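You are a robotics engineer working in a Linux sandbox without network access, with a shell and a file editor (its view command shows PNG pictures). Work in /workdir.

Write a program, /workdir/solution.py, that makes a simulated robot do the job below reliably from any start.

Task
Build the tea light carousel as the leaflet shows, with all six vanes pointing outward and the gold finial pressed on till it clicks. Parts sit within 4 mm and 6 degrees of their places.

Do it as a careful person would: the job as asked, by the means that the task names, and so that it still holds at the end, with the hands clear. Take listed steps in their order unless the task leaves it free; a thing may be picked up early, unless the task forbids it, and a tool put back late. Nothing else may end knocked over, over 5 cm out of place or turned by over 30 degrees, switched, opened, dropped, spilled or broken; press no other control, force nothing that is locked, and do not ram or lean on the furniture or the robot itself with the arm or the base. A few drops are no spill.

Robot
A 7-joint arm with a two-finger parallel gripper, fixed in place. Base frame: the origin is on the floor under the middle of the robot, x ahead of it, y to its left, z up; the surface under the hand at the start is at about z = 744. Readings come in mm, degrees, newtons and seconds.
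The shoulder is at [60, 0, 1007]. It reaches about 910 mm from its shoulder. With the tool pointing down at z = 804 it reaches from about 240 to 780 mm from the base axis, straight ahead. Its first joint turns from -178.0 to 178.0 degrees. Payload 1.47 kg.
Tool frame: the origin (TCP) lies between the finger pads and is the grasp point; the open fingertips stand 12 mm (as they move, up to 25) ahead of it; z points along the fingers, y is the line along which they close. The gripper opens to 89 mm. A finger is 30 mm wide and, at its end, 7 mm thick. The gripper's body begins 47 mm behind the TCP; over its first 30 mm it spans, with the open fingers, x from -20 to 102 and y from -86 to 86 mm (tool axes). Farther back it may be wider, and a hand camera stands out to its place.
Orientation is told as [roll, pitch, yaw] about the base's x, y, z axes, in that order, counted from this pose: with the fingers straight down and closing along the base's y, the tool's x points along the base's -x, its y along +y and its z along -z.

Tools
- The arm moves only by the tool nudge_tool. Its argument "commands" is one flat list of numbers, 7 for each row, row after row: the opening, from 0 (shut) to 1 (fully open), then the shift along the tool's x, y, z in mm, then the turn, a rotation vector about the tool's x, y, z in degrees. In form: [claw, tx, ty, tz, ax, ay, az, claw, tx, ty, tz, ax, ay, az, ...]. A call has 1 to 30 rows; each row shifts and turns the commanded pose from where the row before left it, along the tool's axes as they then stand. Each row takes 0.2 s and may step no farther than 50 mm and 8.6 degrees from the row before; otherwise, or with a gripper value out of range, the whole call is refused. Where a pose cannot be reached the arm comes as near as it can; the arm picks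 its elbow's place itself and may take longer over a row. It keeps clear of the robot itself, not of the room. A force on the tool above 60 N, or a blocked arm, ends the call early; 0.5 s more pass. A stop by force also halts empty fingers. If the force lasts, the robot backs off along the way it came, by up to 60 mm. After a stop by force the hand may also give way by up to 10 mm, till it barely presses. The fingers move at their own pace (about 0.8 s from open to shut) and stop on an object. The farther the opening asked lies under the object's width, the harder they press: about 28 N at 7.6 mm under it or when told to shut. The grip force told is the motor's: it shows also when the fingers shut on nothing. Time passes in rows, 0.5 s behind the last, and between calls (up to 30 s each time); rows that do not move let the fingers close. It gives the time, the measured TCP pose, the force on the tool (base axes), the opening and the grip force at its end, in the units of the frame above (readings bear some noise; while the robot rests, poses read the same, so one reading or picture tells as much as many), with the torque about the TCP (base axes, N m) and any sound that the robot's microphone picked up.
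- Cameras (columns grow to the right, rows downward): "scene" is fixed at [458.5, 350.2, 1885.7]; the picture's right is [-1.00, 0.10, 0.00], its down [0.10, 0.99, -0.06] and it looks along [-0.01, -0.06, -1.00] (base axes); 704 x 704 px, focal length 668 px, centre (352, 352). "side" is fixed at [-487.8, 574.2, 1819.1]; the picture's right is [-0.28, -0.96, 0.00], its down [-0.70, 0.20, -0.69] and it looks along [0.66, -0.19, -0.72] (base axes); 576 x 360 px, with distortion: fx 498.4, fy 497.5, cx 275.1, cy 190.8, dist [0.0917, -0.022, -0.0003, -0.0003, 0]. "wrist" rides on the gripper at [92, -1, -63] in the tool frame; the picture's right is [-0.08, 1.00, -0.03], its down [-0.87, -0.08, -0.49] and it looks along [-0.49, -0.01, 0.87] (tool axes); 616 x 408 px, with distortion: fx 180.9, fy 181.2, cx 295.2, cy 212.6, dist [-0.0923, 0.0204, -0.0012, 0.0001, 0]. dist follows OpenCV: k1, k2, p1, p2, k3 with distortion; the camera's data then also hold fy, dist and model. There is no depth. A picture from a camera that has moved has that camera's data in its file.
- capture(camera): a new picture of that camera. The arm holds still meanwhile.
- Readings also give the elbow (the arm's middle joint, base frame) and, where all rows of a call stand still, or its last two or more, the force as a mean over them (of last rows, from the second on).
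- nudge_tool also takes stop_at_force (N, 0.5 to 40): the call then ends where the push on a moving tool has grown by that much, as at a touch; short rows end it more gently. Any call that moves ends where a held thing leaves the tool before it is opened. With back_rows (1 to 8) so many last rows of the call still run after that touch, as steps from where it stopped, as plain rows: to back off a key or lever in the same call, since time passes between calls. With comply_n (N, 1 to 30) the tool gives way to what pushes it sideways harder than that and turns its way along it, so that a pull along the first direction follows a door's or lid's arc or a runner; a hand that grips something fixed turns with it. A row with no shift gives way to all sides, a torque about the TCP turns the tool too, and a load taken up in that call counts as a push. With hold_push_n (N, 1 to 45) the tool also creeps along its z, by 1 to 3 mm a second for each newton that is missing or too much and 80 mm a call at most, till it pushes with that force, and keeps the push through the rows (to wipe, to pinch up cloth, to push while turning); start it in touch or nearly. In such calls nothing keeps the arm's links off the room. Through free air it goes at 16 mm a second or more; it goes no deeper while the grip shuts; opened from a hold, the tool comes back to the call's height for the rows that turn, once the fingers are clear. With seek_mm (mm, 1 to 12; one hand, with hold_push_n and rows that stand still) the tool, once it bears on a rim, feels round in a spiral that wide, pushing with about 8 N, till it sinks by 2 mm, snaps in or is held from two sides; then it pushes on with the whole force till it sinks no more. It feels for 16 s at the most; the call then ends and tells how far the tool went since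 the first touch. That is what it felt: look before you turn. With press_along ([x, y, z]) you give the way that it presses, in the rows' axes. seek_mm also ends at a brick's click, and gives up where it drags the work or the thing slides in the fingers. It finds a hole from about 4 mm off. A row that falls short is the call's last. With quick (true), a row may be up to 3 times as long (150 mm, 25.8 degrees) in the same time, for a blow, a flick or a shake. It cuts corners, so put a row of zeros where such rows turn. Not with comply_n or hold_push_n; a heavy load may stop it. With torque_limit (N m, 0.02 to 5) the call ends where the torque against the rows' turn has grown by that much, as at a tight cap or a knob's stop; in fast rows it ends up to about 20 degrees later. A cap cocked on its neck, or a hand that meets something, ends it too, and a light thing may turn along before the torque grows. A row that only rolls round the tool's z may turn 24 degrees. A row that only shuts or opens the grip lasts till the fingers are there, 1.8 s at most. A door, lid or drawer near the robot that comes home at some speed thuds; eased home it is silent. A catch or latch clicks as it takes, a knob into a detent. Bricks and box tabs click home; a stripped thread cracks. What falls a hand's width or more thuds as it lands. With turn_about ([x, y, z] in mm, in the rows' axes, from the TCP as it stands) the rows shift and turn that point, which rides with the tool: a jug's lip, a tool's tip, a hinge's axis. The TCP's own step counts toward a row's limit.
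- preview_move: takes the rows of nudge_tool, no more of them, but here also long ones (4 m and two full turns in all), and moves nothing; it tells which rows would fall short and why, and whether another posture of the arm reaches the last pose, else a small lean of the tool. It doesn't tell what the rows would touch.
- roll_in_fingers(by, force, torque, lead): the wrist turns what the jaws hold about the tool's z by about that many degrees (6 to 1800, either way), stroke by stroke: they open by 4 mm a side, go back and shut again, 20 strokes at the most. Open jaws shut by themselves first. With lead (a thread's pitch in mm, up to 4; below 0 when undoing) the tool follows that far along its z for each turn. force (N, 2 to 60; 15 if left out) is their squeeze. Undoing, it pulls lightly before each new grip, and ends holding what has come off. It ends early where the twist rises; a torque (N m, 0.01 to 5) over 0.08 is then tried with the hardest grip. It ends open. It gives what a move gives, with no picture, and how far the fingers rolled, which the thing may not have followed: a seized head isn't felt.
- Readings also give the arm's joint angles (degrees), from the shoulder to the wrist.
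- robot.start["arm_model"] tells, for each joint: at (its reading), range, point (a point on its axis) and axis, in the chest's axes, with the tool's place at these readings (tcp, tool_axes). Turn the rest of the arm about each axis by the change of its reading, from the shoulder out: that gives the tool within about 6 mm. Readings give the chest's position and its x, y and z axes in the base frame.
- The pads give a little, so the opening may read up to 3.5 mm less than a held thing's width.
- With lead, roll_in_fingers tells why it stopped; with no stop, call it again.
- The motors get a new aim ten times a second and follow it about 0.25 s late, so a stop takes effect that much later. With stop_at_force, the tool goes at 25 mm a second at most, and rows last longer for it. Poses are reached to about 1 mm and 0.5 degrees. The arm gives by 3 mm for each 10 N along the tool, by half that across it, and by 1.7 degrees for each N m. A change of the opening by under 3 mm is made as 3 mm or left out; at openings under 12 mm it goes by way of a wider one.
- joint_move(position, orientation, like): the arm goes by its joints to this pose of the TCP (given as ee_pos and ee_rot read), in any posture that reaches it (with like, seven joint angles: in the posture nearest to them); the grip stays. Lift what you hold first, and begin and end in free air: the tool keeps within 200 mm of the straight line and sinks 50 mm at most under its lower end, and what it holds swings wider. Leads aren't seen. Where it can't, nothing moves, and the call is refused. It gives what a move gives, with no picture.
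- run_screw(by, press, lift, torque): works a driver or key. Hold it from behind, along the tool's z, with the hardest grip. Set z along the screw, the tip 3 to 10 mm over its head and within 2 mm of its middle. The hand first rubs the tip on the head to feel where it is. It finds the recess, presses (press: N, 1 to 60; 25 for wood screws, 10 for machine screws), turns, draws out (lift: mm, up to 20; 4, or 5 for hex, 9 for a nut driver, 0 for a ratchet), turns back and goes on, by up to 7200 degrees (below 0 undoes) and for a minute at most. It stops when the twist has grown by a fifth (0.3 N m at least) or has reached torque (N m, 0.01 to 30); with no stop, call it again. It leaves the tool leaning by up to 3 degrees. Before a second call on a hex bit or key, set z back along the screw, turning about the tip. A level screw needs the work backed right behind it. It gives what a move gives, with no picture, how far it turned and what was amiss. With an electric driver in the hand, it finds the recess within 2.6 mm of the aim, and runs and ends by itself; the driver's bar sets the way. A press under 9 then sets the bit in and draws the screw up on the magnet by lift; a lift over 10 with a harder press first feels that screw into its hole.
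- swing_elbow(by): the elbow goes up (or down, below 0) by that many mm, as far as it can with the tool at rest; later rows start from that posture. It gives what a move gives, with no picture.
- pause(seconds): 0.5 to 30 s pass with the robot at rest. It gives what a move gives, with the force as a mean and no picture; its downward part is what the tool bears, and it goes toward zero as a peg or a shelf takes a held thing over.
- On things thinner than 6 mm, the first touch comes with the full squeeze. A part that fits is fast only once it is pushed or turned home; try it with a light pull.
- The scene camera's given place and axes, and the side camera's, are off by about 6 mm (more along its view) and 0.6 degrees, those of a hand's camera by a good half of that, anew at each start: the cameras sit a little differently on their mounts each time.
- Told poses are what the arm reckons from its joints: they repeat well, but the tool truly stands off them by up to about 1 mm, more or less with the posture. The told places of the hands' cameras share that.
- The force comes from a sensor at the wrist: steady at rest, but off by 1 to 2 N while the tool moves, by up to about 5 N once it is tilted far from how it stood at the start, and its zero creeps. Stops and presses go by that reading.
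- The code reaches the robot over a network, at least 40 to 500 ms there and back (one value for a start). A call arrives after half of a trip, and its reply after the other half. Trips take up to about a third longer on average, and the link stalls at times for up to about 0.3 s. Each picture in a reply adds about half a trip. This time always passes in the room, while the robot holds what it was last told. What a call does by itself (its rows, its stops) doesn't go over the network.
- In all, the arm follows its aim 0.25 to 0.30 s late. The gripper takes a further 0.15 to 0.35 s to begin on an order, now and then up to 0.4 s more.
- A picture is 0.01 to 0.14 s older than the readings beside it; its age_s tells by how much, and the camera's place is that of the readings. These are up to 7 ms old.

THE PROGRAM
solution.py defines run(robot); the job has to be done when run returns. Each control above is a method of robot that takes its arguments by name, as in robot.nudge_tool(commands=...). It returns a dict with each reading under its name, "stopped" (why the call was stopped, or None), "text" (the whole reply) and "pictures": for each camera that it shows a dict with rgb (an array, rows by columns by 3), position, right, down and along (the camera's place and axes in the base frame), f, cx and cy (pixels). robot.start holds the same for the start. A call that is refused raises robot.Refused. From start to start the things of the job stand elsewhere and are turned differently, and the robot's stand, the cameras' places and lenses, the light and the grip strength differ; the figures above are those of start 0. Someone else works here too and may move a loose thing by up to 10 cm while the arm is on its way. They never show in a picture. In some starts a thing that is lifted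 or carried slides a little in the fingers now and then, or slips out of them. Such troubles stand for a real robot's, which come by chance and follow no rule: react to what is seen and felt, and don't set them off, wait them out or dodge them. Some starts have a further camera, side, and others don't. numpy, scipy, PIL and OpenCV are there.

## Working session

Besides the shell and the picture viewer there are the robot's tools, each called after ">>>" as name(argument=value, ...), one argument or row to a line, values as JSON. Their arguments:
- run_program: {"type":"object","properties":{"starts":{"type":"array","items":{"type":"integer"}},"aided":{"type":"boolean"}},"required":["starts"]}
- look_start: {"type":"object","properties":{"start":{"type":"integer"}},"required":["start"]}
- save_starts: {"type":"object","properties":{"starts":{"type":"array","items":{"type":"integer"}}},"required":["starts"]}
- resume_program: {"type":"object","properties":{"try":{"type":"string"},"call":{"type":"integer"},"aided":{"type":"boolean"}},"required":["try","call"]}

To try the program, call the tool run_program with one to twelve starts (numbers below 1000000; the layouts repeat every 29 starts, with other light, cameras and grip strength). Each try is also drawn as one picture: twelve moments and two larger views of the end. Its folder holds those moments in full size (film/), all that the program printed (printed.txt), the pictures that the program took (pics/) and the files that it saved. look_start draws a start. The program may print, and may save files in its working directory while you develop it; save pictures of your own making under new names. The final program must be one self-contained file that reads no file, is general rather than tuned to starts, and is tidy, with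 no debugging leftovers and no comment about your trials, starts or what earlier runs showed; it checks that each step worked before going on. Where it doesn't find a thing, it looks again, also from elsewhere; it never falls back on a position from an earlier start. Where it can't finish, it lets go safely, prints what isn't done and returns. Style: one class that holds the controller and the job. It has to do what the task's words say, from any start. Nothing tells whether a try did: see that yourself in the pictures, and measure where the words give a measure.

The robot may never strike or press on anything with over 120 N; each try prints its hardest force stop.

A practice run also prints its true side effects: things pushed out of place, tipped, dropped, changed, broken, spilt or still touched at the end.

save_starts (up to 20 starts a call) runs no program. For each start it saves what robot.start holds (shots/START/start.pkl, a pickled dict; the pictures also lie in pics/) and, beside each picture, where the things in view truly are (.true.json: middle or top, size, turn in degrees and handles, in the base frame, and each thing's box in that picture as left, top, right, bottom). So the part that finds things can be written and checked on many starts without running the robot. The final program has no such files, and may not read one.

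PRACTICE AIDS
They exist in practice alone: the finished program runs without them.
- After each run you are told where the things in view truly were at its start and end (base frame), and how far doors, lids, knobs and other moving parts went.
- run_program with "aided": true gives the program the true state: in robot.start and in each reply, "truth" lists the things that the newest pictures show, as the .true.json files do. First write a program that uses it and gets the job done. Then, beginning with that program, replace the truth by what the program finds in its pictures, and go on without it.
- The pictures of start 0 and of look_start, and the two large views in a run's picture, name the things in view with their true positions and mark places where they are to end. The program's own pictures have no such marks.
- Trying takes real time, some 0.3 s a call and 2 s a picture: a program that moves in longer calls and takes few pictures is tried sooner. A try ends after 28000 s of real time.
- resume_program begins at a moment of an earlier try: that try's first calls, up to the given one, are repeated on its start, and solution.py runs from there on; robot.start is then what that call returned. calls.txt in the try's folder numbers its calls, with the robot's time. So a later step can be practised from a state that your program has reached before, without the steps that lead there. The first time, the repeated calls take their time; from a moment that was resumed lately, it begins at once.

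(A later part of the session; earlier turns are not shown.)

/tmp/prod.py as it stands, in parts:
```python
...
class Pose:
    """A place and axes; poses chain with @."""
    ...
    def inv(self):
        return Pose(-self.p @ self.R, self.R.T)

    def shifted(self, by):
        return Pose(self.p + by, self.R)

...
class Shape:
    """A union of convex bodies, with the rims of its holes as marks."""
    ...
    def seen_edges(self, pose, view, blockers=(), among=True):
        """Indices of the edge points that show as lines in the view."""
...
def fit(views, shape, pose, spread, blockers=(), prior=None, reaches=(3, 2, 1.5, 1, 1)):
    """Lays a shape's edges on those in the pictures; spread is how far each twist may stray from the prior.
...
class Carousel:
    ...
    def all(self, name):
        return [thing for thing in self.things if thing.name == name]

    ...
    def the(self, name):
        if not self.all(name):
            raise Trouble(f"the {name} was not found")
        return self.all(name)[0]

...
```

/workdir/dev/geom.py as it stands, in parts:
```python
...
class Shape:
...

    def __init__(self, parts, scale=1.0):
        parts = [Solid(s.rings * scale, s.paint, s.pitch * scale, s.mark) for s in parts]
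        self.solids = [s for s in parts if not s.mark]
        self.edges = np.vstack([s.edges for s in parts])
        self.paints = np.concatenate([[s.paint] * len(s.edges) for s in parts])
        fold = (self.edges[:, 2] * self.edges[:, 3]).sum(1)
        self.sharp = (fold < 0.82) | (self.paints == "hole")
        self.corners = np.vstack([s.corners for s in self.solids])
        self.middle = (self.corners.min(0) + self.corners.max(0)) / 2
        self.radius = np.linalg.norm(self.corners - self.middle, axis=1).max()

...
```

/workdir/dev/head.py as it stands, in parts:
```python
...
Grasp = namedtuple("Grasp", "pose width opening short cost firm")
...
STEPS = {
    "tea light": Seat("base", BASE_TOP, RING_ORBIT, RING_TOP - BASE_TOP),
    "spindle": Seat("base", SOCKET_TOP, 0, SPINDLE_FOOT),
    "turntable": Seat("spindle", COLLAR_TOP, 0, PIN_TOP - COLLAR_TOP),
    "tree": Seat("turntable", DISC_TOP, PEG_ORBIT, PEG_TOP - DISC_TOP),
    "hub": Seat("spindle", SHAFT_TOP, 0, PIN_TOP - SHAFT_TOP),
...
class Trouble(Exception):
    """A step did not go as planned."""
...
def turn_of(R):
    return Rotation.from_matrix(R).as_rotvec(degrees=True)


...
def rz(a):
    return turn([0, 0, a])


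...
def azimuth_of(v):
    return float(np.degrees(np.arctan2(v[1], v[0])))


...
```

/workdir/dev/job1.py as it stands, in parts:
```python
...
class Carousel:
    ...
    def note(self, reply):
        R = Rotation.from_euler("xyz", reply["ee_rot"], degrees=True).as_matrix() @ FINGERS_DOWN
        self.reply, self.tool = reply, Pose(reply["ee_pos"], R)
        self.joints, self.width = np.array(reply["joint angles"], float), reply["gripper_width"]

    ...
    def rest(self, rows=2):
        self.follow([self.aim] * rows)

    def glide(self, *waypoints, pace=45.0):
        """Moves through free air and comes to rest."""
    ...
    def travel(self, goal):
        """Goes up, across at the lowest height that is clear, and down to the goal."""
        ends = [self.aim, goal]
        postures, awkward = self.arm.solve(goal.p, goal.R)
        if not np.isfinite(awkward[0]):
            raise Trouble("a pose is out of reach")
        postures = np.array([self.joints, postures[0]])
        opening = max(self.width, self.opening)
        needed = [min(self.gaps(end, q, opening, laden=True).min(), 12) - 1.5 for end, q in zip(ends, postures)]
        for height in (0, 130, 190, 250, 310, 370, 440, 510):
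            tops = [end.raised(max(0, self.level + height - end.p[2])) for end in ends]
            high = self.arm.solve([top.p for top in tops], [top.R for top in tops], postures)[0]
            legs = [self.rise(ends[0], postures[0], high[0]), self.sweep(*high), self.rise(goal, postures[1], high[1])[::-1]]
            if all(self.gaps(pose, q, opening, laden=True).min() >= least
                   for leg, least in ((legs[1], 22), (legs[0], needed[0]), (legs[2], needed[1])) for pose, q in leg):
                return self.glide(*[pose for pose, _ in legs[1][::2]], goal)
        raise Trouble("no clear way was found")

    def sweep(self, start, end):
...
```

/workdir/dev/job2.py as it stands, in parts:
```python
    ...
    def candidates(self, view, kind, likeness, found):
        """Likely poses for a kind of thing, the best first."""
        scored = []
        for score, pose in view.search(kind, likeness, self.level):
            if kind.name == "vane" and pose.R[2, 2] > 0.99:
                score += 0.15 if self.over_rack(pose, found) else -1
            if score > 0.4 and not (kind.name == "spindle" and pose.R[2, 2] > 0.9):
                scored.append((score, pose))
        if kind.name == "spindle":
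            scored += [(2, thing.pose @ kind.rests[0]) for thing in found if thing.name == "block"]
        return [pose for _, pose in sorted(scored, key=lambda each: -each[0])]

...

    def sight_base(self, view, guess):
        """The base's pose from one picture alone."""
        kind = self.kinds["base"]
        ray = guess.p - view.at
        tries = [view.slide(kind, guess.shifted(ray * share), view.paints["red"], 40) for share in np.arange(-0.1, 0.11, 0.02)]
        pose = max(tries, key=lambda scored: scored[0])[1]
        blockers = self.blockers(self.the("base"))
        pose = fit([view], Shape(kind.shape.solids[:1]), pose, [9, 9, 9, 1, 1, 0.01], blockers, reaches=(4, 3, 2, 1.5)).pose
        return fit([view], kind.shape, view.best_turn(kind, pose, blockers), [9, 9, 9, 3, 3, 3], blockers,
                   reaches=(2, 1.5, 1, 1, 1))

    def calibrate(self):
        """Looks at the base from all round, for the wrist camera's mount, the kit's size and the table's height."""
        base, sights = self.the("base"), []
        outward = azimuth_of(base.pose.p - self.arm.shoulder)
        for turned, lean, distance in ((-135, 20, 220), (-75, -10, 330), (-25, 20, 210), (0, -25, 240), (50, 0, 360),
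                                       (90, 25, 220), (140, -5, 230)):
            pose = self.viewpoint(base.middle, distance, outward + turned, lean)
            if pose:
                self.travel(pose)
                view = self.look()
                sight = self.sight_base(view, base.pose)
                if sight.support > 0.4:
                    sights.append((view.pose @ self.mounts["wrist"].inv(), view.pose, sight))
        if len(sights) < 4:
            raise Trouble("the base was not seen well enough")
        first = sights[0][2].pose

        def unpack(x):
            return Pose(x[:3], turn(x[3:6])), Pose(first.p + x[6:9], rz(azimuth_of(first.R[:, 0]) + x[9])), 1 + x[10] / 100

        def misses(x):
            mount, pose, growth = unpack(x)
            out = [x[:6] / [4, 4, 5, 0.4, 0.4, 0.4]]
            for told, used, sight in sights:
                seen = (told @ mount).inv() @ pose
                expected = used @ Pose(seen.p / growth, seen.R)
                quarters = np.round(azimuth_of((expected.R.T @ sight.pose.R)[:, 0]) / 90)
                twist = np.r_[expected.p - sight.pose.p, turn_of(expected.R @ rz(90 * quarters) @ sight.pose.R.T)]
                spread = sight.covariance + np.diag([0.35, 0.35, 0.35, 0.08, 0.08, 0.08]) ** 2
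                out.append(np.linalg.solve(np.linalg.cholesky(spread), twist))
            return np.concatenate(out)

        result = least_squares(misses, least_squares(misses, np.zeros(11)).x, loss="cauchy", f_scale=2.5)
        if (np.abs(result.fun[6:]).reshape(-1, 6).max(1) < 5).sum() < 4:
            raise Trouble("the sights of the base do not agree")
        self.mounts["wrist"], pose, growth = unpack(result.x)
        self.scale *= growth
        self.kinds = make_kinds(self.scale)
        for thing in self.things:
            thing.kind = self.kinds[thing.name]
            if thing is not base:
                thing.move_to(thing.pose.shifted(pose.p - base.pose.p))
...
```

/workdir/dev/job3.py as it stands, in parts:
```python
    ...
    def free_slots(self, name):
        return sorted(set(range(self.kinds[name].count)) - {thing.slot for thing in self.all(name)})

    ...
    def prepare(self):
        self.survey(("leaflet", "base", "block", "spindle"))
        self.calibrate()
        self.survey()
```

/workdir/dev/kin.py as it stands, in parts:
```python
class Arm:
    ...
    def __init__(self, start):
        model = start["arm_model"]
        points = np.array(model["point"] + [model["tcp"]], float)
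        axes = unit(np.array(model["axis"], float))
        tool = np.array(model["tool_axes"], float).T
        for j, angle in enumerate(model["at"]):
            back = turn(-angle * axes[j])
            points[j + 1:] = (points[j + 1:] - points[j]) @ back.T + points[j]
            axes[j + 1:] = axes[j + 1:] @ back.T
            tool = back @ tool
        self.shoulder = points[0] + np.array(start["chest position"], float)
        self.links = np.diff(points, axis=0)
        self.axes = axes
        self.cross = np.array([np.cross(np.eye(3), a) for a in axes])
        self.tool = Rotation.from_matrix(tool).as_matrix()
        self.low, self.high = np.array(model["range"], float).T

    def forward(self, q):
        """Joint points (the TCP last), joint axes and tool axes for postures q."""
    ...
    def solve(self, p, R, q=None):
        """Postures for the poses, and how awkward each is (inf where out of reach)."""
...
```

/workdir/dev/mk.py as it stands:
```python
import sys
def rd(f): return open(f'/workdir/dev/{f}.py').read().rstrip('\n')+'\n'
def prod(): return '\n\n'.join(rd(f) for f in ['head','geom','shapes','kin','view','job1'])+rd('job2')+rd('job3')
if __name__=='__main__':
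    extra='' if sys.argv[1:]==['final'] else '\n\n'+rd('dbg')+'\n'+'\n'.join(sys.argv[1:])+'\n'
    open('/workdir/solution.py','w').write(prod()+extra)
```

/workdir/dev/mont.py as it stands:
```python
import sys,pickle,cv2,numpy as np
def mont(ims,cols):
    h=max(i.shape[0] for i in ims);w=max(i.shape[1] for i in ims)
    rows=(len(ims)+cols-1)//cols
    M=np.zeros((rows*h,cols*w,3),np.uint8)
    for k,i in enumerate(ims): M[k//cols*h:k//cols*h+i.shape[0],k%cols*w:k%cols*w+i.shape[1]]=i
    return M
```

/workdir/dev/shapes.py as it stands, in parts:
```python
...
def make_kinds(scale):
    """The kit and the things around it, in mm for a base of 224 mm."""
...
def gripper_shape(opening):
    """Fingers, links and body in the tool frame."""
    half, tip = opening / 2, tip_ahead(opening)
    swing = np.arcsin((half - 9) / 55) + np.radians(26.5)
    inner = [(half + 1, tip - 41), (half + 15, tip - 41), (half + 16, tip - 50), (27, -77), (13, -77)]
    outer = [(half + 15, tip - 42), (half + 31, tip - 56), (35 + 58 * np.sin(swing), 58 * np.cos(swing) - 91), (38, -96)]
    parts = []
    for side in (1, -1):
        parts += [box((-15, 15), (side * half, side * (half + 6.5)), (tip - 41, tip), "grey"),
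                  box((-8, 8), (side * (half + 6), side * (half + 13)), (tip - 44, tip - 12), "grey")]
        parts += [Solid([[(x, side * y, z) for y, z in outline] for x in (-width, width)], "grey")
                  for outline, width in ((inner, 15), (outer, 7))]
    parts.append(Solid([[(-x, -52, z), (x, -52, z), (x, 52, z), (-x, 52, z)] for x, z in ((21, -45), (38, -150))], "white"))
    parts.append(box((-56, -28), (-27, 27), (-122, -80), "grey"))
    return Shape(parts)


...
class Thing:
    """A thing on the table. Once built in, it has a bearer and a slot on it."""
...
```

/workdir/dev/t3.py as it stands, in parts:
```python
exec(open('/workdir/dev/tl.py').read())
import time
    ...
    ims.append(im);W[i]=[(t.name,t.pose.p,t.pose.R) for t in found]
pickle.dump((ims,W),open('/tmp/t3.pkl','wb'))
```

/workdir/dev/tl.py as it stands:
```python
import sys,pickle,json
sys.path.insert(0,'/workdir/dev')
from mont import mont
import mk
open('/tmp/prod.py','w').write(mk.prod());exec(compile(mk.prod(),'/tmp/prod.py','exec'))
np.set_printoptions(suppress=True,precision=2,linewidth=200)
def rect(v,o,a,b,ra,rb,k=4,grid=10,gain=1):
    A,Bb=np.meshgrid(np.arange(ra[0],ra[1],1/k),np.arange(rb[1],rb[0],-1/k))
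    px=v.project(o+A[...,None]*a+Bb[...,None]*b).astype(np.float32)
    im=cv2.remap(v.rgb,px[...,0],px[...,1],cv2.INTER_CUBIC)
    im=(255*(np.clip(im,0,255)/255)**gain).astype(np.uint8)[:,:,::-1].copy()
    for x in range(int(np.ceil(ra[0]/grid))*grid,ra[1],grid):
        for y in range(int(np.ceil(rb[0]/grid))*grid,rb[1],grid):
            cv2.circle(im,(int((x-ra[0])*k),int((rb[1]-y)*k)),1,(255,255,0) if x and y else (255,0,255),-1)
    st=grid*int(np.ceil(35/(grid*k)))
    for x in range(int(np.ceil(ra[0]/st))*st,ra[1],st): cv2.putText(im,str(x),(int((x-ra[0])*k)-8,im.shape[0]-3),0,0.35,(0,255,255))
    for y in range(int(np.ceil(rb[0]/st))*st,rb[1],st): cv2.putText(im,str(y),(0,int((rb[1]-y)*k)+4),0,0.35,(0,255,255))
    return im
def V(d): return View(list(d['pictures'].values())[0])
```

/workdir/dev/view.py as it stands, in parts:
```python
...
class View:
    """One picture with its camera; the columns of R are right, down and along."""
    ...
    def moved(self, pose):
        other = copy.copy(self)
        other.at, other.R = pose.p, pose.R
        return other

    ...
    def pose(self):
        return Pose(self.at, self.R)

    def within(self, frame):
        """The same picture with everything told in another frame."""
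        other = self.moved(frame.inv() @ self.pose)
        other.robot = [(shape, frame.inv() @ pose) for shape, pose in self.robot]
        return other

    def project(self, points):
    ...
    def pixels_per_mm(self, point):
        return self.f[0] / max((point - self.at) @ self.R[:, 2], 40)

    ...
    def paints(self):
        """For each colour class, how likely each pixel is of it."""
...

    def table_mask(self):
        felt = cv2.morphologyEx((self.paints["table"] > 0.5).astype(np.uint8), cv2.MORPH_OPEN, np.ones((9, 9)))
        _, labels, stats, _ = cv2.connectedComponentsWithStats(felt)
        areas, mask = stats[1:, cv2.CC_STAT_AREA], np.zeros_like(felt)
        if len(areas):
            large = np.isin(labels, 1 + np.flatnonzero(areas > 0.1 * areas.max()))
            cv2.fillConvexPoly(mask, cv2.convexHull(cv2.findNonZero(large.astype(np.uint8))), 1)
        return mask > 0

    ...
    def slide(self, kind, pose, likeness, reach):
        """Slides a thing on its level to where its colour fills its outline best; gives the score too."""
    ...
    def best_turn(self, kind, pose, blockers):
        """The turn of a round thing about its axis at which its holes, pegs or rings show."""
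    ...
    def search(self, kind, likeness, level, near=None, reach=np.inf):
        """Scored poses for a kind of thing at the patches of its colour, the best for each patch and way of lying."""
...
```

```bash
cd /workdir; export OMP_NUM_THREADS=1; python3 - <<'E'
j=open('/workdir/dev/job2.py').read()
j=j.replace('''            if score > 0.4 and not (kind.name == "spindle" and pose.R[2, 2] > 0.9):
                scored.append((score, pose))''','''            if score > 0.4 and not (kind.name == "spindle" and pose.R[2, 2] > 0.9):
                scored.append((score - 0.1 * (abs(pose.R[2, 2] - kind.rests[0].R[2, 2]) > 0.5), pose))''')
open('/workdir/dev/job2.py','w').write(j)
exec(open('/workdir/dev/tl.py').read())
ims,W=pickle.load(open('/tmp/t3.pkl','rb'))
cv2.imwrite('v/a.png',mont([cv2.resize(ims[i],(500,500),interpolation=cv2.INTER_AREA) for i in (1,9,13)],3))
E
cat > dev/dbg.py <<'E'
import pickle, time, os, traceback
np.set_printoptions(suppress=True, precision=2, linewidth=200)
STATE = None; UPTO = None; TRIES = 1
def P(p): return None if p is None else (p.p, p.R)
def U(p): return None if p is None else Pose(*p)
class Counting:
    def __init__(s, r): s.r, s.n, s.start, s.Refused = r, 0, r.start, r.Refused
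    def __getattr__(s, name):
        def f(**k):
            s.n += 1; d = getattr(s.r, name)(**k)
            if name == 'capture': s.pic = d['pictures'][k['camera']]
            else:
                snd = [l for l in d['text'].split('\n') if 'sound' in l or 'heard' in l or 'click' in l]
                if d['stopped'] or snd: print('  !', s.n, d['stopped'], snd, d['ft_force'])
            return d
        return f
class Dbg(Carousel):
    log = []
    def report(s, *a): print(s.robot.n, '%.0fs' % s.reply['time'], *[round(float(x), 2) if isinstance(x, float) else x for x in a])
    def state(s):
        T = s.things
        return dict(scale=s.scale, level=s.level, table=s.table, mounts={k: P(v) for k, v in s.mounts.items()}, camera=P(s.camera), aim=P(s.aim), opening=s.opening,
            things=[(t.name, P(t.pose), t.seen_close, T.index(t.bearer) if t.bearer else None, t.slot) for t in T], in_hand=P(s.in_hand), held=T.index(s.held) if s.held else None,
            grasp=s.grasp and (P(s.grasp[0]), *s.grasp[1:]), tool=P(s.tool), width=s.width, joints=s.joints)
    def restore(s, d):
        s.scale, s.level, s.table, s.opening = d['scale'], d['level'], d['table'], d['opening']
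        s.mounts = {k: U(v) for k, v in d['mounts'].items()}; s.camera, s.aim, s.in_hand = U(d['camera']), U(d['aim']), U(d['in_hand'])
        s.kinds = make_kinds(s.scale); s.things = [Thing(s.kinds[n], U(p)) for n, p, *_ in d['things']]
        for t, (_, _, c, b, sl) in zip(s.things, d['things']):
            t.seen_close, t.slot = c, sl
            if b is not None: t.bearer = s.things[b]; t.bearer.riders.append(t)
        s.held = None if d['held'] is None else s.things[d['held']]
        s.grasp = d['grasp'] and Grasp(U(d['grasp'][0]), *d['grasp'][1:])
        s.tool, s.width, s.joints = U(d['tool']), d['width'], d['joints']
    pending = None
    def flush(s):
        if s.pending:
            s.pending['after'] = s.state()
            with open('log.pkl', 'ab') as f: pickle.dump(s.pending, f)
        s.pending = None
    def look(s, camera='wrist'):
        s.flush(); v = super().look(camera)
        s.pending = dict(n=s.robot.n, cam=camera, pic={k: x for k, x in s.robot.pic.items() if k != 'rgb'}, before=s.state(), by=traceback.extract_stack()[-2].name)
        return v
    def follow(s, path, **o):
        s.flush(); return super().follow(path, **o)
    def feel(s, *l, **o):
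        r = super().feel(*l, **o); s.report('  feel', r, 'off', s.tool.p - l[-1][0].p, 'F', s.reply['ft_force']); return r
    def set_fingers(s, o):
        super().set_fingers(o); s.report('  fingers', float(o), s.width, s.reply['grip_force'], 'F', s.reply['ft_force'])
    def travel(s, goal):
        super().travel(goal); q = s.arm.solve(goal.p, goal.R)[0][0]
        if np.abs(s.joints - q).max() > 25: s.report('  travel', s.joints.round(), 'planned', q.round())
    def recognise(s, t, v, **k):
        p = t.pose; r = super().recognise(t, v, **k)
        if not k or not r: s.report('  recognise', t.name, k, r, t.pose.p.round(), t.pose.p - p.p, float(t.pose.R[2, 2]))
        return r
    def measure_in_hand(s, *a, **k):
        p = s.in_hand; r = super().measure_in_hand(*a, **k)
        s.report('  inhand', r, s.in_hand.p - p.p, turn_of(s.in_hand.R @ p.R.T), 'w', s.width); return r
    def measure_bearer(s, b, *a, **k):
        p = b.pose; r = super().measure_bearer(b, *a, **k)
        s.report('  bearer', b.pose.p - p.p, turn_of(b.pose.R @ p.R.T), 'tilt', b.pose.R[:2, 2] * 57.3); return r
    def plan_picking(s, t, *a, **k):
        t0 = time.process_time(); c, g = super().plan_picking(t, *a, **k)
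        R = g and (t.pose @ g.pose).R
        s.report('  plan', t.name, a, float(c), g and ('az %.0f' % azimuth_of(R[:, 0]), 'z', R[:, 2], 'gc %.1f' % g.cost), 'cpu %.1f' % (time.process_time() - t0)); return c, g
    def calibrate(s):
        super().calibrate(); s.report('calibrated', s.scale, s.level, s.the('base').pose.p, azimuth_of(s.the('base').pose.R[:, 0]), *[np.r_[m.p, turn_of(m.R)] for m in s.mounts.values()])
    def sight_base(s, *a):
        r = super().sight_base(*a); s.report('  sight', r.support, r.pose.p, turn_of(r.pose.R)); return r
    def build_in(s, name):
        s.rest(1); s.report('=====', name); pickle.dump(s.state(), open(f'state{s.robot.n}.pkl', 'wb'))
        if name == UPTO: raise SystemExit
        return super().build_in(name)
def make(robot):
    r = Counting(robot)
    if STATE:
        r.start = pickle.load(open(os.path.dirname(STATE) + '/start.pkl', 'rb')); r.n = int(STATE.split('state')[-1][:-4])
    pickle.dump(dict(r.start), open('start.pkl', 'wb'))
    j = Dbg(r)
    if STATE: j.restore(pickle.load(open(STATE, 'rb'))); j.note(robot.start)
    return j
def run(robot):
    j = make(robot)
    try:
        if not STATE: j.prepare()
        for name in STEPS:
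            while j.free_slots(name): j.build_in(name)
    except (Exception, SystemExit): traceback.print_exc(limit=-3, file=__import__('sys').stdout)
    j.flush(); print('cpu', time.process_time()); print(' \n' * 1500)
E
python3 dev/mk.py
```

```text
(no output)
```

View /workdir/v/a.png

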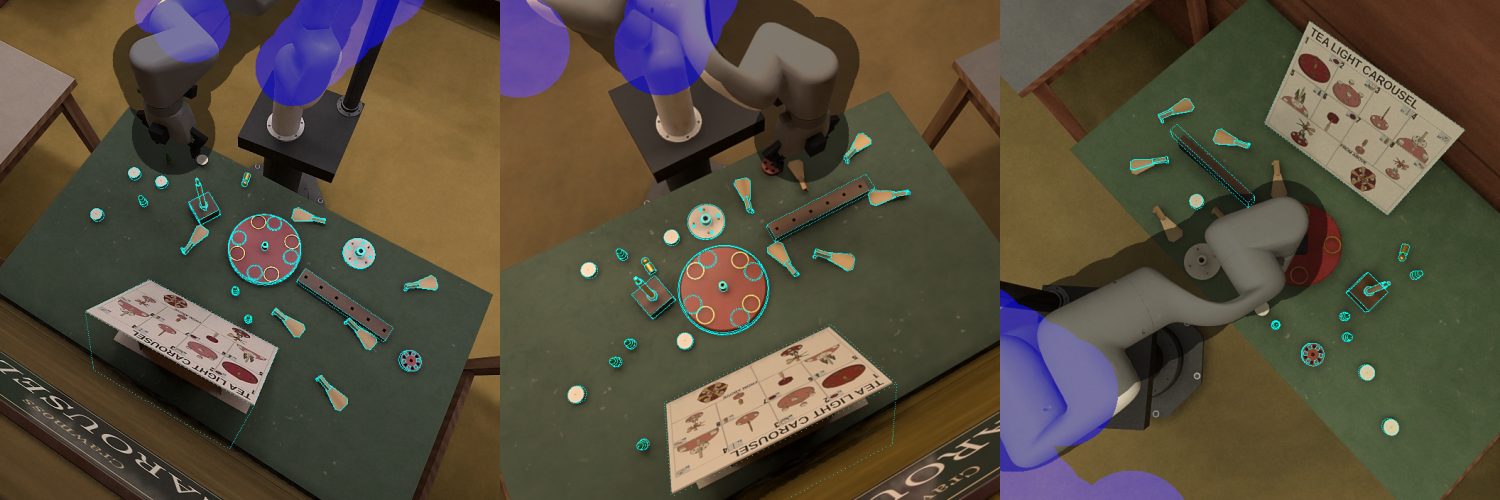

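>>> run_program(
  starts=[4],
)

```text
start 4: the program ran to its end; ended at 79 s after 39 calls; force stops 0; side effects: carousel light1 is still touched; picture: runs/006_start4/film.png
truly, at the start (base frame, mm): carousel base middle [595.0, 297.0, 755.0], turned -50.0 degrees; tea light middle [708.0, 19.0, 738.0], turned 155.0 degrees; tea light middle [301.0, 267.0, 738.0], turned 11.0 degrees; tea light middle [781.0, -103.0, 738.0], turned 23.0 degrees; tea light middle [371.0, 223.0, 738.0], turned 124.0 degrees; carousel spindle middle [642.0, 141.0, 837.0], turned -31.0 degrees; turntable middle [270.0, 366.0, 744.0], turned -26.0 degrees; fir tree middle [778.0, 188.0, 759.0], turned 85.0 degrees; fir tree middle [494.0, -21.0, 759.0], turned -60.0 degrees; fir tree middle [584.0, -18.0, 759.0], turned -98.0 degrees; fir tree middle [416.0, 75.0, 759.0], turned -173.0 degrees; vane hub middle [434.0, 263.0, 738.0], turned 150.0 degrees; wooden vane middle [408.0, 635.0, 737.0], turned 75.0 degrees; wooden vane middle [124.0, 578.0, 738.0], turned -70.0 degrees; wooden vane middle [272.0, 753.0, 737.0], turned 73.0 degrees; wooden vane middle [238.0, 503.0, 737.0], turned 31.0 degrees
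truly, at the end (base frame, mm): carousel base middle [595.0, 297.0, 755.0], turned -50.0 degrees; tea light middle [708.0, 19.0, 738.0], turned 155.0 degrees; tea light middle [513.0, 305.0, 761.0], turned 81.0 degrees; tea light middle [781.0, -103.0, 738.0], turned 23.0 degrees; tea light middle [371.0, 223.0, 738.0], turned 124.0 degrees; carousel spindle middle [642.0, 141.0, 837.0], turned -31.0 degrees; turntable middle [270.0, 366.0, 744.0], turned -26.0 degrees; fir tree middle [778.0, 188.0, 759.0], turned 85.0 degrees; fir tree middle [494.0, -21.0, 759.0], turned -60.0 degrees; fir tree middle [584.0, -18.0, 759.0], turned -98.0 degrees; fir tree middle [416.0, 75.0, 759.0], turned -173.0 degrees; vane hub middle [434.0, 263.0, 738.0], turned 150.0 degrees; wooden vane middle [408.0, 635.0, 737.0], turned 75.0 degrees; wooden vane middle [124.0, 578.0, 738.0], turned -70.0 degrees; wooden vane middle [272.0, 753.0, 737.0], turned 73.0 degrees; wooden vane middle [238.0, 503.0, 737.0], turned 31.0 degrees
```

```bash
cd /workdir; cat > dev/p <<'E'
#!/bin/bash
d=$(ls -d /workdir/runs/${1:-*}* | tail -1); echo $d; grep -v '^ *$' $d/printed.txt
E
chmod +x dev/p; dev/p
```

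```text
/workdir/runs/006_start4
2 8s   travel [-11. -46. -19. 130. -13.  94.  18.] planned [-42. -42.  -0. 131.  -0.  91.  -0.]
5 15s   sight 0.31 [592.65 292.95 732.3 ] [ 1.51 -0.31 -4.1 ]
7 19s   sight 0.57 [597.   295.35 736.91] [-0.08 -0.18 -4.4 ]
9 23s   sight 0.46 [597.61 298.4  732.24] [-0.16  0.17 -4.3 ]
10 26s   travel [ -2.  16.  31. 120. -18.  22.  12.] planned [ 29.  13.   0. 121.   1.  21.  -1.]
11 26s   sight 0.67 [595.06 297.97 731.86] [-0.01 -0.09 -4.56]
12 30s   travel [  3.  36.  42.  69. -16.  74. -39.] planned [ 29.  31.   2.  69.   9.  73. -52.]
13 30s   sight 0.78 [595.83 300.11 733.6 ] [ 0.62  0.07 -4.51]
14 34s   travel [ 24.  46.  34.  75. -48.  80. -55.] planned [ 49.  41.  -5.  77. -22.  70. -66.]
15 34s   sight 0.71 [595.26 298.43 731.08] [ 0.31  0.08 -4.49]
16 38s   travel [  -6.   45.   54.   81.  -33.   75. -120.] planned [  30.   33.    1.   83.    3.   68. -141.]
17 38s   sight 0.52 [592.09 299.79 733.39] [ 0.03 -0.23 -4.31]
20 47s calibrated 0.98 732.48 [595.21 297.45 732.48] -4.41 [ 0.07  1.9  -1.33 -0.03 -0.04 -0.06] [ 9.26  4.5  12.83 -0.    0.05  0.15]
23 52s ===== tea light
23 52s   plan tea light (True,) 3.73 ('az -45', 'z', array([-0., -0., -1.]), 'gc 0.0') cpu 1.2
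24 58s   travel [-28. -26.  78. 148.  38.  45.  64.] planned [ 47.  -7.  -0. 150.  -0.  37.  92.]
25 58s   recognise tea light {} True [300. 269. 732.] [-3.51  2.58 -0.03] 1.0
25 58s   plan tea light (True,) 3.72 ('az -44', 'z', array([-0.,  0., -1.]), 'gc 0.0') cpu 1.3
28 64s   feel True off [0.28 0.03 0.55] F [-0.1, -0.2, 0.1]
29 65s   fingers 34.13 36.8 6.6 F [0.0, -0.2, 0.0]
32 68s   inhand False [-0.25  0.1  -0.04] [-0.07  0.03  0.  ] w 36.8
33 73s   travel [ -8.  32.  47. 108. -29.  53.  28.] planned [ 34.  23.   0. 109.   0.  48.   8.]
34 73s   inhand False [-0.19  0.05  0.17] [-0.11  0.01  0.01] w 36.8
34 73s   bearer [-0.93  0.09 -0.33] [ 0.01  0.28 -0.07] tilt [ 0.28 -0.01]
36 75s   inhand False [-0.23 -0.03  0.19] [ 0.07 -0.28  0.01] w 36.8
36 75s   bearer [-0.33  0.23 -0.3 ] [0.04 0.16 0.1 ] tilt [ 0.44 -0.05]
38 77s   inhand False [-0.22  0.02  0.09] [ 0.01 -0.53  0.01] w 36.8
38 77s   bearer [-0.27  0.16 -0.05] [0.1  0.09 0.1 ] tilt [ 0.53 -0.15]
  ! 39 stopped in row 10: the force on the tool changed by as much as was asked; the commanded pose now lies on the row's line, as far along as the tool got [] [-0.2, -0.2, 0.1]
39 79s   feel False off [0.46 0.29 3.02] F [-0.2, -0.2, 0.1]
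39 79s inserted 2.02 4.7
Traceback (most recent call last):
  File "solution.py", line 1383, in build_in
    return super().build_in(name)
           ~~~~~~~~~~~~~~~~^^^^^^
  File "solution.py", line 1301, in build_in
    self.place()
    ~~~~~~~~~~^^
  File "solution.py", line 1286, in place
    raise Trouble(f"the {thing.name} did not go in")
<run_path>.Trouble: the tea light did not go in
cpu 12.031306536
```

```bash
cd /workdir; export OMP_NUM_THREADS=1; ls runs/006_start4/pics | head -12 | tr '\n' ' '; cat >> dev/tl.py <<'E'
import glob
exec(open('/workdir/dev/dbg.py').read())
class Run:
    def __init__(s,n):
        s.d=sorted(glob.glob(f'/workdir/runs/{int(n):03d}_*'))[-1];s.L={}
        with open(s.d+'/log.pkl','rb') as f:
            try:
                while 1: e=pickle.load(f);s.L[e['n']]=e
            except EOFError: pass
        s.start=pickle.load(open(s.d+'/start.pkl','rb'));s.n=0
        s.files=[f for f in sorted(glob.glob(s.d+'/pics/*.png'),key=lambda f:int(f.split('/')[-1].split('_')[0]))][-len(s.L):]
    def at(s,n,when='before',cls=None):
        e=s.L[n];j=(cls or Dbg)(s);j.restore(e[when]);s.n=n
        f=f"{s.d}/pics/{n:03d}_{e['cam']}.png"
        if not os.path.exists(f) or np.abs(np.array(json.load(open(f[:-3]+'json'))['position'])-e['pic']['position']).max()>0.11: f=s.files[list(s.L).index(n)]
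        v=View(dict(e['pic'],rgb=cv2.imread(f)[:,:,::-1]));told=v.pose
        v=v.moved(v.pose@U(e['before']['mounts'][e['cam']]));v.told=told;v.robot=[(gripper_shape(round(j.width)),j.tool)]
        return j,v
def overlay(v,items,c,half,size=460,gain=0.8):
    k=size/(2*half);c=np.array(c,float);M=np.array([[k,0,size/2-k*c[0]],[0,k,size/2-k*c[1]]])
    im=cv2.warpAffine(v.rgb,M,(size,size),flags=cv2.INTER_CUBIC);im=(255*(np.clip(im,0,255)/255)**gain).astype(np.uint8)[:,:,::-1].copy()
    for i,(sh,p) in enumerate(items):
        for q in (v.project(p(sh.edges[sh.seen_edges(p,v,items[:i]+items[i+1:]),0]))@M[:,:2].T+M[:,2]).round().astype(int):
            if (q>=0).all() and (q<size-1).all(): im[q[1],q[0]:q[0]+2]=(255,255,0)
    return im
def show(r,ns,size=400,cols=4,when='after',what=None,mm=None):
    R=Run(r);ims=[]
    for n in ns:
        j,v=R.at(n,when);items=[(t.kind.shape,j.tool@j.in_hand if t is j.held else t.pose) for t in j.things]+v.robot
        T=[t for t in j.things if t.name==what] if what else j.things
        if R.L[n]['cam']=='scene' and not what: c,half=v.size/2,v.size[0]/2
        else:
            pt=(j.tool@j.in_hand).p if j.held and not what else min(T,key=lambda t:np.linalg.norm(t.middle-j.tool([0,0,50]))).middle
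            c,half=v.project(pt),min((mm or 55)*v.pixels_per_mm(pt),300)
        im=overlay(v,items,c,half,size);cv2.putText(im,str(n),(3,14),0,0.5,(0,255,255));ims.append(im)
    cv2.imwrite('/workdir/v/a.png',mont(ims,min(cols,len(ims))))
E
cat > dev/x <<'E'
#!/bin/bash
cd /workdir; export OMP_NUM_THREADS=1
python3 -c "exec(open('/workdir/dev/tl.py').read())
$1"
E
chmod +x dev/x; dev/x "
R=Run(6);ims=[]
for n in (5,7,9,17):
    j,v=R.at(n);s=j.sight_base(v,j.the('base').pose);print(np.sqrt(np.diag(s.covariance)))
    ims.append(overlay(v,[(j.kinds['base'].shape,s.pose)],v.project(s.pose.p),140*v.pixels_per_mm(s.pose.p)))
cv2.imwrite('v/a.png',mont(ims,4));print(v.f,R.start['joint angles'])"
```

```text
000_scene.json 000_scene.png 000_side.json 000_side.png 000_wrist.json 000_wrist.png 004_scene.json 004_scene.png 007_wrist.json 007_wrist.png 009_wrist.json 009_wrist.png 5 0s   sight 0.31 [592.65 292.95 732.3 ] [ 1.51 -0.31 -4.1 ]
[0.08 0.15 0.17 0.11 0.07 0.11]
7 0s   sight 0.57 [597.   295.35 736.91] [-0.08 -0.18 -4.4 ]
[0.15 0.15 0.42 0.24 0.25 0.18]
9 0s   sight 0.46 [597.61 298.4  732.24] [-0.16  0.17 -4.3 ]
[0.08 0.07 0.14 0.09 0.11 0.1 ]
17 0s   sight 0.52 [592.09 299.79 733.39] [ 0.03 -0.23 -4.31]
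[0.08 0.08 0.22 0.12 0.18 0.12]
[280.4 280. ] [67.0, -14.9, 0.8, 115.6, 0.2, 79.2, -112.4]
```

View /workdir/v/a.png

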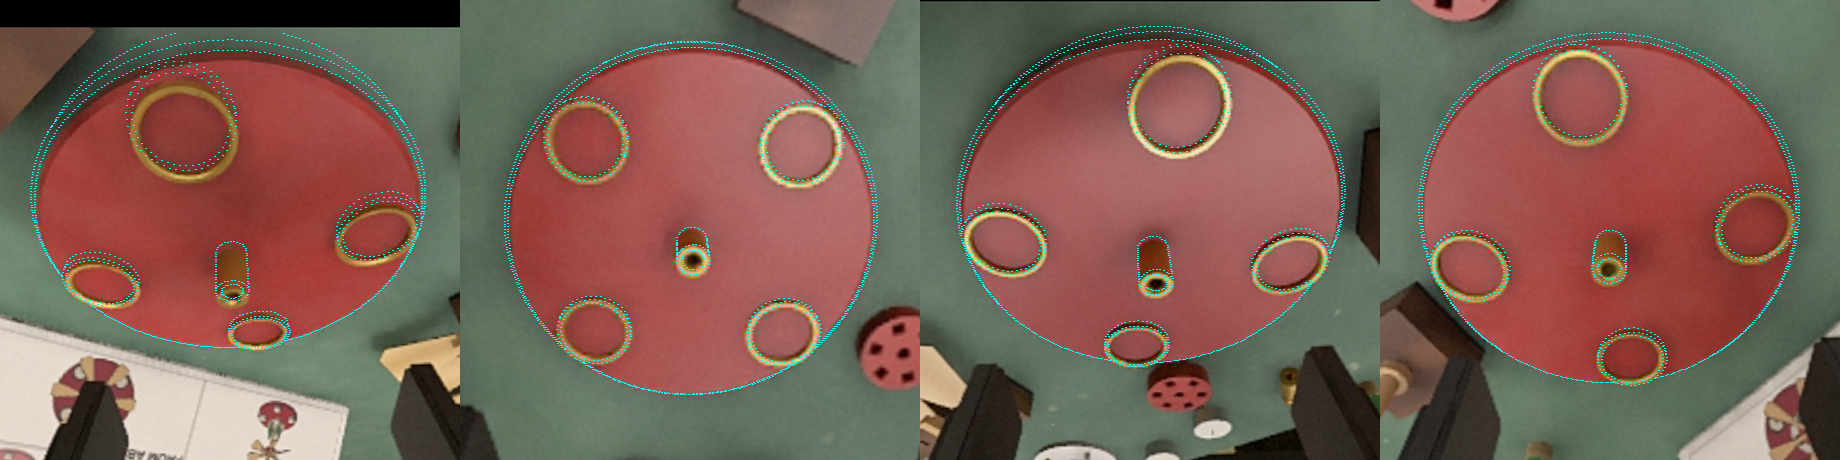

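```bash
cd /workdir; cat > dev/ed.py <<'E'
def rep(f,a,b,n=1):
    p=f'/workdir/dev/{f}.py';s=open(p).read()
    assert a in s,(f,a[:60]);open(p,'w').write(s.replace(a,b) if n==0 else s.replace(a,b,n))
def meth(f,name,new):
    """replace a def (method or function) by new text"""
    import re
    p=f'/workdir/dev/{f}.py';s=open(p).read()
    m=re.search(r'^( *)def '+name+r'\(',s,re.M);assert m,name
    e=re.search(r'\n\n+(?= {0,%d}\S)'%len(m.group(1)),s[m.start():])
    end=m.start()+e.start() if e else len(s.rstrip('\n'))
    open(p,'w').write(s[:m.start()]+new.strip('\n')+s[end:])
E
python3 - <<'E'
exec(open('/workdir/dev/ed.py').read())
meth('job2','sight_base','''
    def sight_base(self, view, guess):
        """The base's pose from one picture alone: first by its red patch, then by all its edges."""
        kind, blockers = self.kinds["base"], self.blockers(self.the("base"))
        disc = Shape(kind.shape.solids[:1], creases=False)
        pose = view.slide(kind, guess, view.paints["red"], 50)[1]
        pose = fit([view.painted("red")], disc, pose, [9, 9, 9, 0.3, 0.3, 0.01], blockers, reaches=(12, 9, 7, 5, 3, 2)).pose
        pose = view.best_turn(kind, pose, blockers)
        starts = [pose.shifted(share * (pose.p - view.at) + drop * view.R[:, 1]) for share in (-0.03, -0.015, 0, 0.015)
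                  for drop in (-2, 0)]
        return max((fit([view], kind.shape, start, [9, 9, 9, 3, 3, 3], blockers) for start in starts),
                   key=lambda result: result.support)
''')
rep('geom','def __init__(self, parts, scale=1.0):','def __init__(self, parts, scale=1.0, creases=True):')
rep('geom','self.sharp = (fold < 0.82) |','self.sharp = creases & (fold < 0.82) |')
rep('view','    def table_mask','''    def painted(self, paint):
        """The picture with nothing in it but one colour's patches."""
        other = copy.copy(self)
        other.rgb = np.dstack([200 * (self.paints[paint] > 0.3)] * 3).astype(np.float32)
        other.rgb = cv2.GaussianBlur(cv2.morphologyEx(other.rgb, cv2.MORPH_CLOSE, np.ones((9, 9))), (0, 0), 1)
        return other

    def table_mask''')
E
dev/x "
R=Run(6);ims=[]
for n in (5,7,9,11,13,15,17):
    j,v=R.at(n);s=j.sight_base(v,j.the('base').pose)
    ims.append(overlay(v,[(j.kinds['base'].shape,s.pose)],v.project(s.pose.p),140*v.pixels_per_mm(s.pose.p)))
cv2.imwrite('v/a.png',mont(ims[:3],3))
class F(Dbg):
    def travel(s,g): pass
    def viewpoint(s,*a): return Pose()
    def look(s,c='wrist'): return R.at(next(it))[1]
    def sight_base(s,*a): return Carousel.sight_base(s,*a)
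it=iter((5,7,9,11,13,15,17,20));j=R.at(5,cls=F)[0];j.calibrate()
"
```

```text
5 0s   sight 0.66 [594.19 298.85 731.48] [-0.23  0.02 -4.47]
7 0s   sight 0.79 [594.89 297.41 732.74] [-0.12 -0.01 -4.51]
9 0s   sight 0.78 [594.38 297.88 730.88] [ 0.11 -0.37 -4.51]
11 0s   sight 0.67 [595.05 297.95 731.83] [ 0.01 -0.08 -4.56]
13 0s   sight 0.78 [595.84 300.1  733.56] [ 0.6   0.05 -4.52]
15 0s   sight 0.71 [595.26 298.45 731.09] [ 0.32  0.09 -4.49]
17 0s   sight 0.82 [594.64 299.03 731.63] [ 0.2   0.21 -4.56]
20 0s calibrated 0.99 730.98 [594.66 298.31 730.98] -4.56 [-0.38 -1.   -4.49 -0.26 -0.04  0.02] [ 6.26  5.52  2.57 -0.    0.1   0.29]
```

```bash
cd /workdir; dev/x "
R=Run(6);ims=[];M=Pose([-0.24,-1.35,-3.4],turn([-0.34,-0.07,0]))
for n,y,h in ((11,44,70),(11,-44,70),(27,0,120),(38,0,120)):
    j,v=R.at(n);v=v.moved(v.told@M);g=gripper_shape(j.width)
    ims.append(overlay(v,[(g,j.tool)],v.project(j.tool([0,y,10])),h,gain=0.55))
cv2.imwrite('v/a.png',mont(ims,4))"
```

```text
(no output)
```

View /workdir/v/a.png

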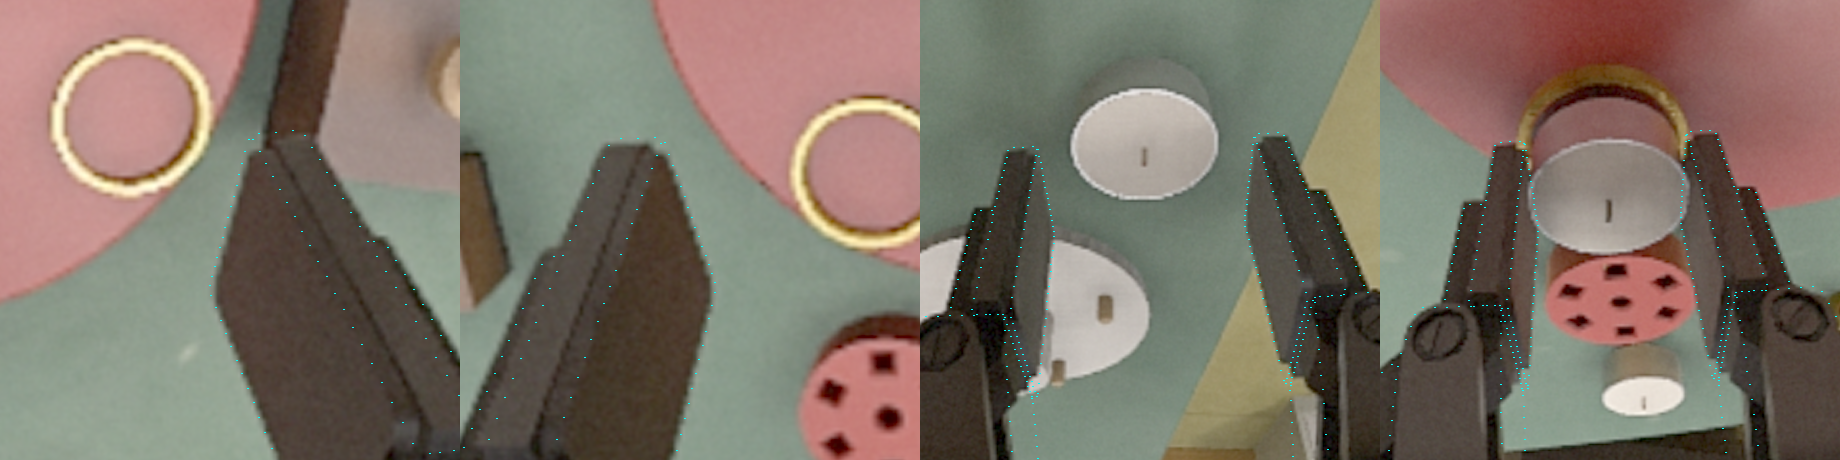

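```bash
cd /workdir; python3 - <<'E'
exec(open('/workdir/dev/ed.py').read())
rep('job2','''        base, sights = self.the("base"), []
''','''        base, sights, views = self.the("base"), [], []
''')
rep('job2','''                sight = self.sight_base(view, base.pose)
''','''                views.append(view.within(self.tool))
                sight = self.sight_base(view, base.pose)
''')
rep('job2','''                    sights.append((view.pose @ self.mounts["wrist"].inv(), view.pose, sight))''','''                    sights.append((view.pose, sight))''')
rep('job2','''        first = sights[0][2].pose
''','''        first, fingers = sights[0][1].pose, self.sight_fingers(views)
''')
s=open('/workdir/dev/job2.py').read();a=s.index("        def misses(x):");b=s.index("        result = least_squares")
s=s[:a]+'''        def miss(expected, sight):
            quarters = np.round(azimuth_of((expected.R.T @ sight.pose.R)[:, 0]) / 90)
            twist = np.r_[expected.p - sight.pose.p, turn_of(expected.R @ rz(90 * quarters) @ sight.pose.R.T)]
            spread = sight.covariance + np.diag([0.3, 0.3, 0.3, 0.08, 0.08, 0.08]) ** 2
            return np.linalg.solve(np.linalg.cholesky(spread), twist)

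        def misses(x):
            mount, pose, growth = unpack(x)
            out = [x[:6] / [4, 4, 5, 0.4, 0.4, 0.4], miss(self.camera @ mount.inv() @ self.camera.inv(), fingers)]
            for camera, sight in sights:
                seen = (camera @ mount).inv() @ pose
                out.append(miss(camera @ Pose(seen.p / growth, seen.R), sight))
            return np.concatenate(out)

'''+s[b:]
open('/workdir/dev/job2.py','w').write(s.replace("result.fun[6:]","result.fun[12:]"))
rep('job2','''    def calibrate(self):''','''    def sight_fingers(self, views):
        """Where the finger pads seem to be in pictures that are told in the tool frame."""
        solids = gripper_shape(self.width).solids
        pads = Shape([solid for solid in solids if solid.paint == "pad"], creases=False)
        for view in views:
            view.robot = [(Shape([solid for solid in solids if solid.paint != "pad"]), Pose())]
        starts = [Pose(self.camera.R @ [right, down, 0]) for right, down in product((-5, 0, 5), repeat=2)]
        return max((fit(views, pads, start, [5, 5, 5, 0.5, 0.5, 0.5], reaches=(6, 4, 3, 2, 1.5, 1)) for start in starts),
                   key=lambda result: result.support)

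    def calibrate(self):''')
rep('shapes','''(tip - 41, tip), "grey"),''','''(tip - 41, tip), "pad"),''')
rep('job1','''                return self.glide(*[pose for pose, _ in legs[1][::2]], goal)
        raise Trouble("no clear way was found")
''','''                self.glide(*[pose for pose, _ in legs[1][::2]])
                self.raise_elbow()
                return self.glide(goal)
        raise Trouble("no clear way was found")

    def raise_elbow(self):
        """Brings the arm back toward the posture that the plans reckon with."""
        planned = self.arm.solve(self.tool.p, self.tool.R)[0][0]
        elbows = self.arm.forward([self.joints, planned])[0][:, 3]
        if np.linalg.norm(elbows[1] - elbows[0]) > 50 and elbows[1, 2] > elbows[0, 2] + 3:
            self.note(self.robot.swing_elbow(by=float(elbows[1, 2] - elbows[0, 2])))
''')
rep('dbg','''    def recognise(s''','''    def raise_elbow(s):
        q, n, t = s.joints, s.robot.n, s.tool; super().raise_elbow()
        if s.robot.n > n: s.report('  elbow', q.round(), s.joints.round(), s.tool.p - t.p, s.reply['text'].split('\\n')[0][:90])
    def sight_fingers(s, *a):
        r = super().sight_fingers(*a); s.report('  fingers', r.support, -r.pose.p @ s.camera.R, turn_of(r.pose.R), np.sqrt(np.diag(r.covariance))); return r
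    def recognise(s''')
E
dev/x "
R=Run(6)
class F(Dbg):
    def travel(s,g): pass
    def viewpoint(s,*a): return Pose()
    def look(s,c='wrist'):
        j,v=R.at(next(it));s.tool=j.tool;return v
    def sight_base(s,*a): return Carousel.sight_base(s,*a)
it=iter((5,7,9,11,13,15,17,20));j=R.at(5,cls=F)[0];j.calibrate()
"; python3 dev/mk.py
```

```text
17 0s   fingers 0.3 [-0.2   2.75 -0.64] [-0.19  0.2  -0.16] [0.07 0.05 0.04 0.07 0.17 0.13]
20 0s calibrated 0.98 731.25 [594.67 298.38 731.25] -4.58 [-0.18 -0.76 -2.65 -0.21 -0.09  0.02] [ 6.8   5.28 11.33 -0.    0.09  0.27]
```

>>> run_program(
  starts=[4],
)

```text
start 4: the program ran to its end; ended at 101 s after 59 calls; force stops 0; side effects: none; picture: runs/007_start4/film.png
truly, at the start (base frame, mm): carousel base middle [595.0, 297.0, 755.0], turned -50.0 degrees; tea light middle [708.0, 19.0, 738.0], turned 155.0 degrees; tea light middle [301.0, 267.0, 738.0], turned 11.0 degrees; tea light middle [781.0, -103.0, 738.0], turned 23.0 degrees; tea light middle [371.0, 223.0, 738.0], turned 124.0 degrees; carousel spindle middle [642.0, 141.0, 837.0], turned -31.0 degrees; turntable middle [270.0, 366.0, 744.0], turned -26.0 degrees; fir tree middle [778.0, 188.0, 759.0], turned 85.0 degrees; fir tree middle [494.0, -21.0, 759.0], turned -60.0 degrees; fir tree middle [584.0, -18.0, 759.0], turned -98.0 degrees; fir tree middle [416.0, 75.0, 759.0], turned -173.0 degrees; vane hub middle [434.0, 263.0, 738.0], turned 150.0 degrees; wooden vane middle [408.0, 635.0, 737.0], turned 75.0 degrees; wooden vane middle [124.0, 578.0, 738.0], turned -70.0 degrees; wooden vane middle [272.0, 753.0, 737.0], turned 73.0 degrees; wooden vane middle [238.0, 503.0, 737.0], turned 31.0 degrees
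truly, at the end (base frame, mm): carousel base middle [595.0, 297.0, 755.0], turned -50.0 degrees; tea light middle [708.0, 19.0, 738.0], turned 155.0 degrees; tea light middle [512.0, 304.0, 758.0], turned 67.0 degrees; tea light middle [781.0, -103.0, 738.0], turned 23.0 degrees; tea light middle [371.0, 223.0, 738.0], turned 124.0 degrees; carousel spindle middle [642.0, 141.0, 837.0], turned -31.0 degrees; turntable middle [270.0, 366.0, 744.0], turned -26.0 degrees; fir tree middle [778.0, 188.0, 759.0], turned 85.0 degrees; fir tree middle [494.0, -21.0, 759.0], turned -60.0 degrees; fir tree middle [584.0, -18.0, 759.0], turned -98.0 degrees; fir tree middle [416.0, 75.0, 759.0], turned -173.0 degrees; vane hub middle [434.0, 263.0, 738.0], turned 150.0 degrees; wooden vane middle [408.0, 635.0, 737.0], turned 75.0 degrees; wooden vane middle [124.0, 578.0, 738.0], turned -70.0 degrees; wooden vane middle [272.0, 753.0, 737.0], turned 73.0 degrees; wooden vane middle [238.0, 503.0, 737.0], turned 31.0 degrees
```

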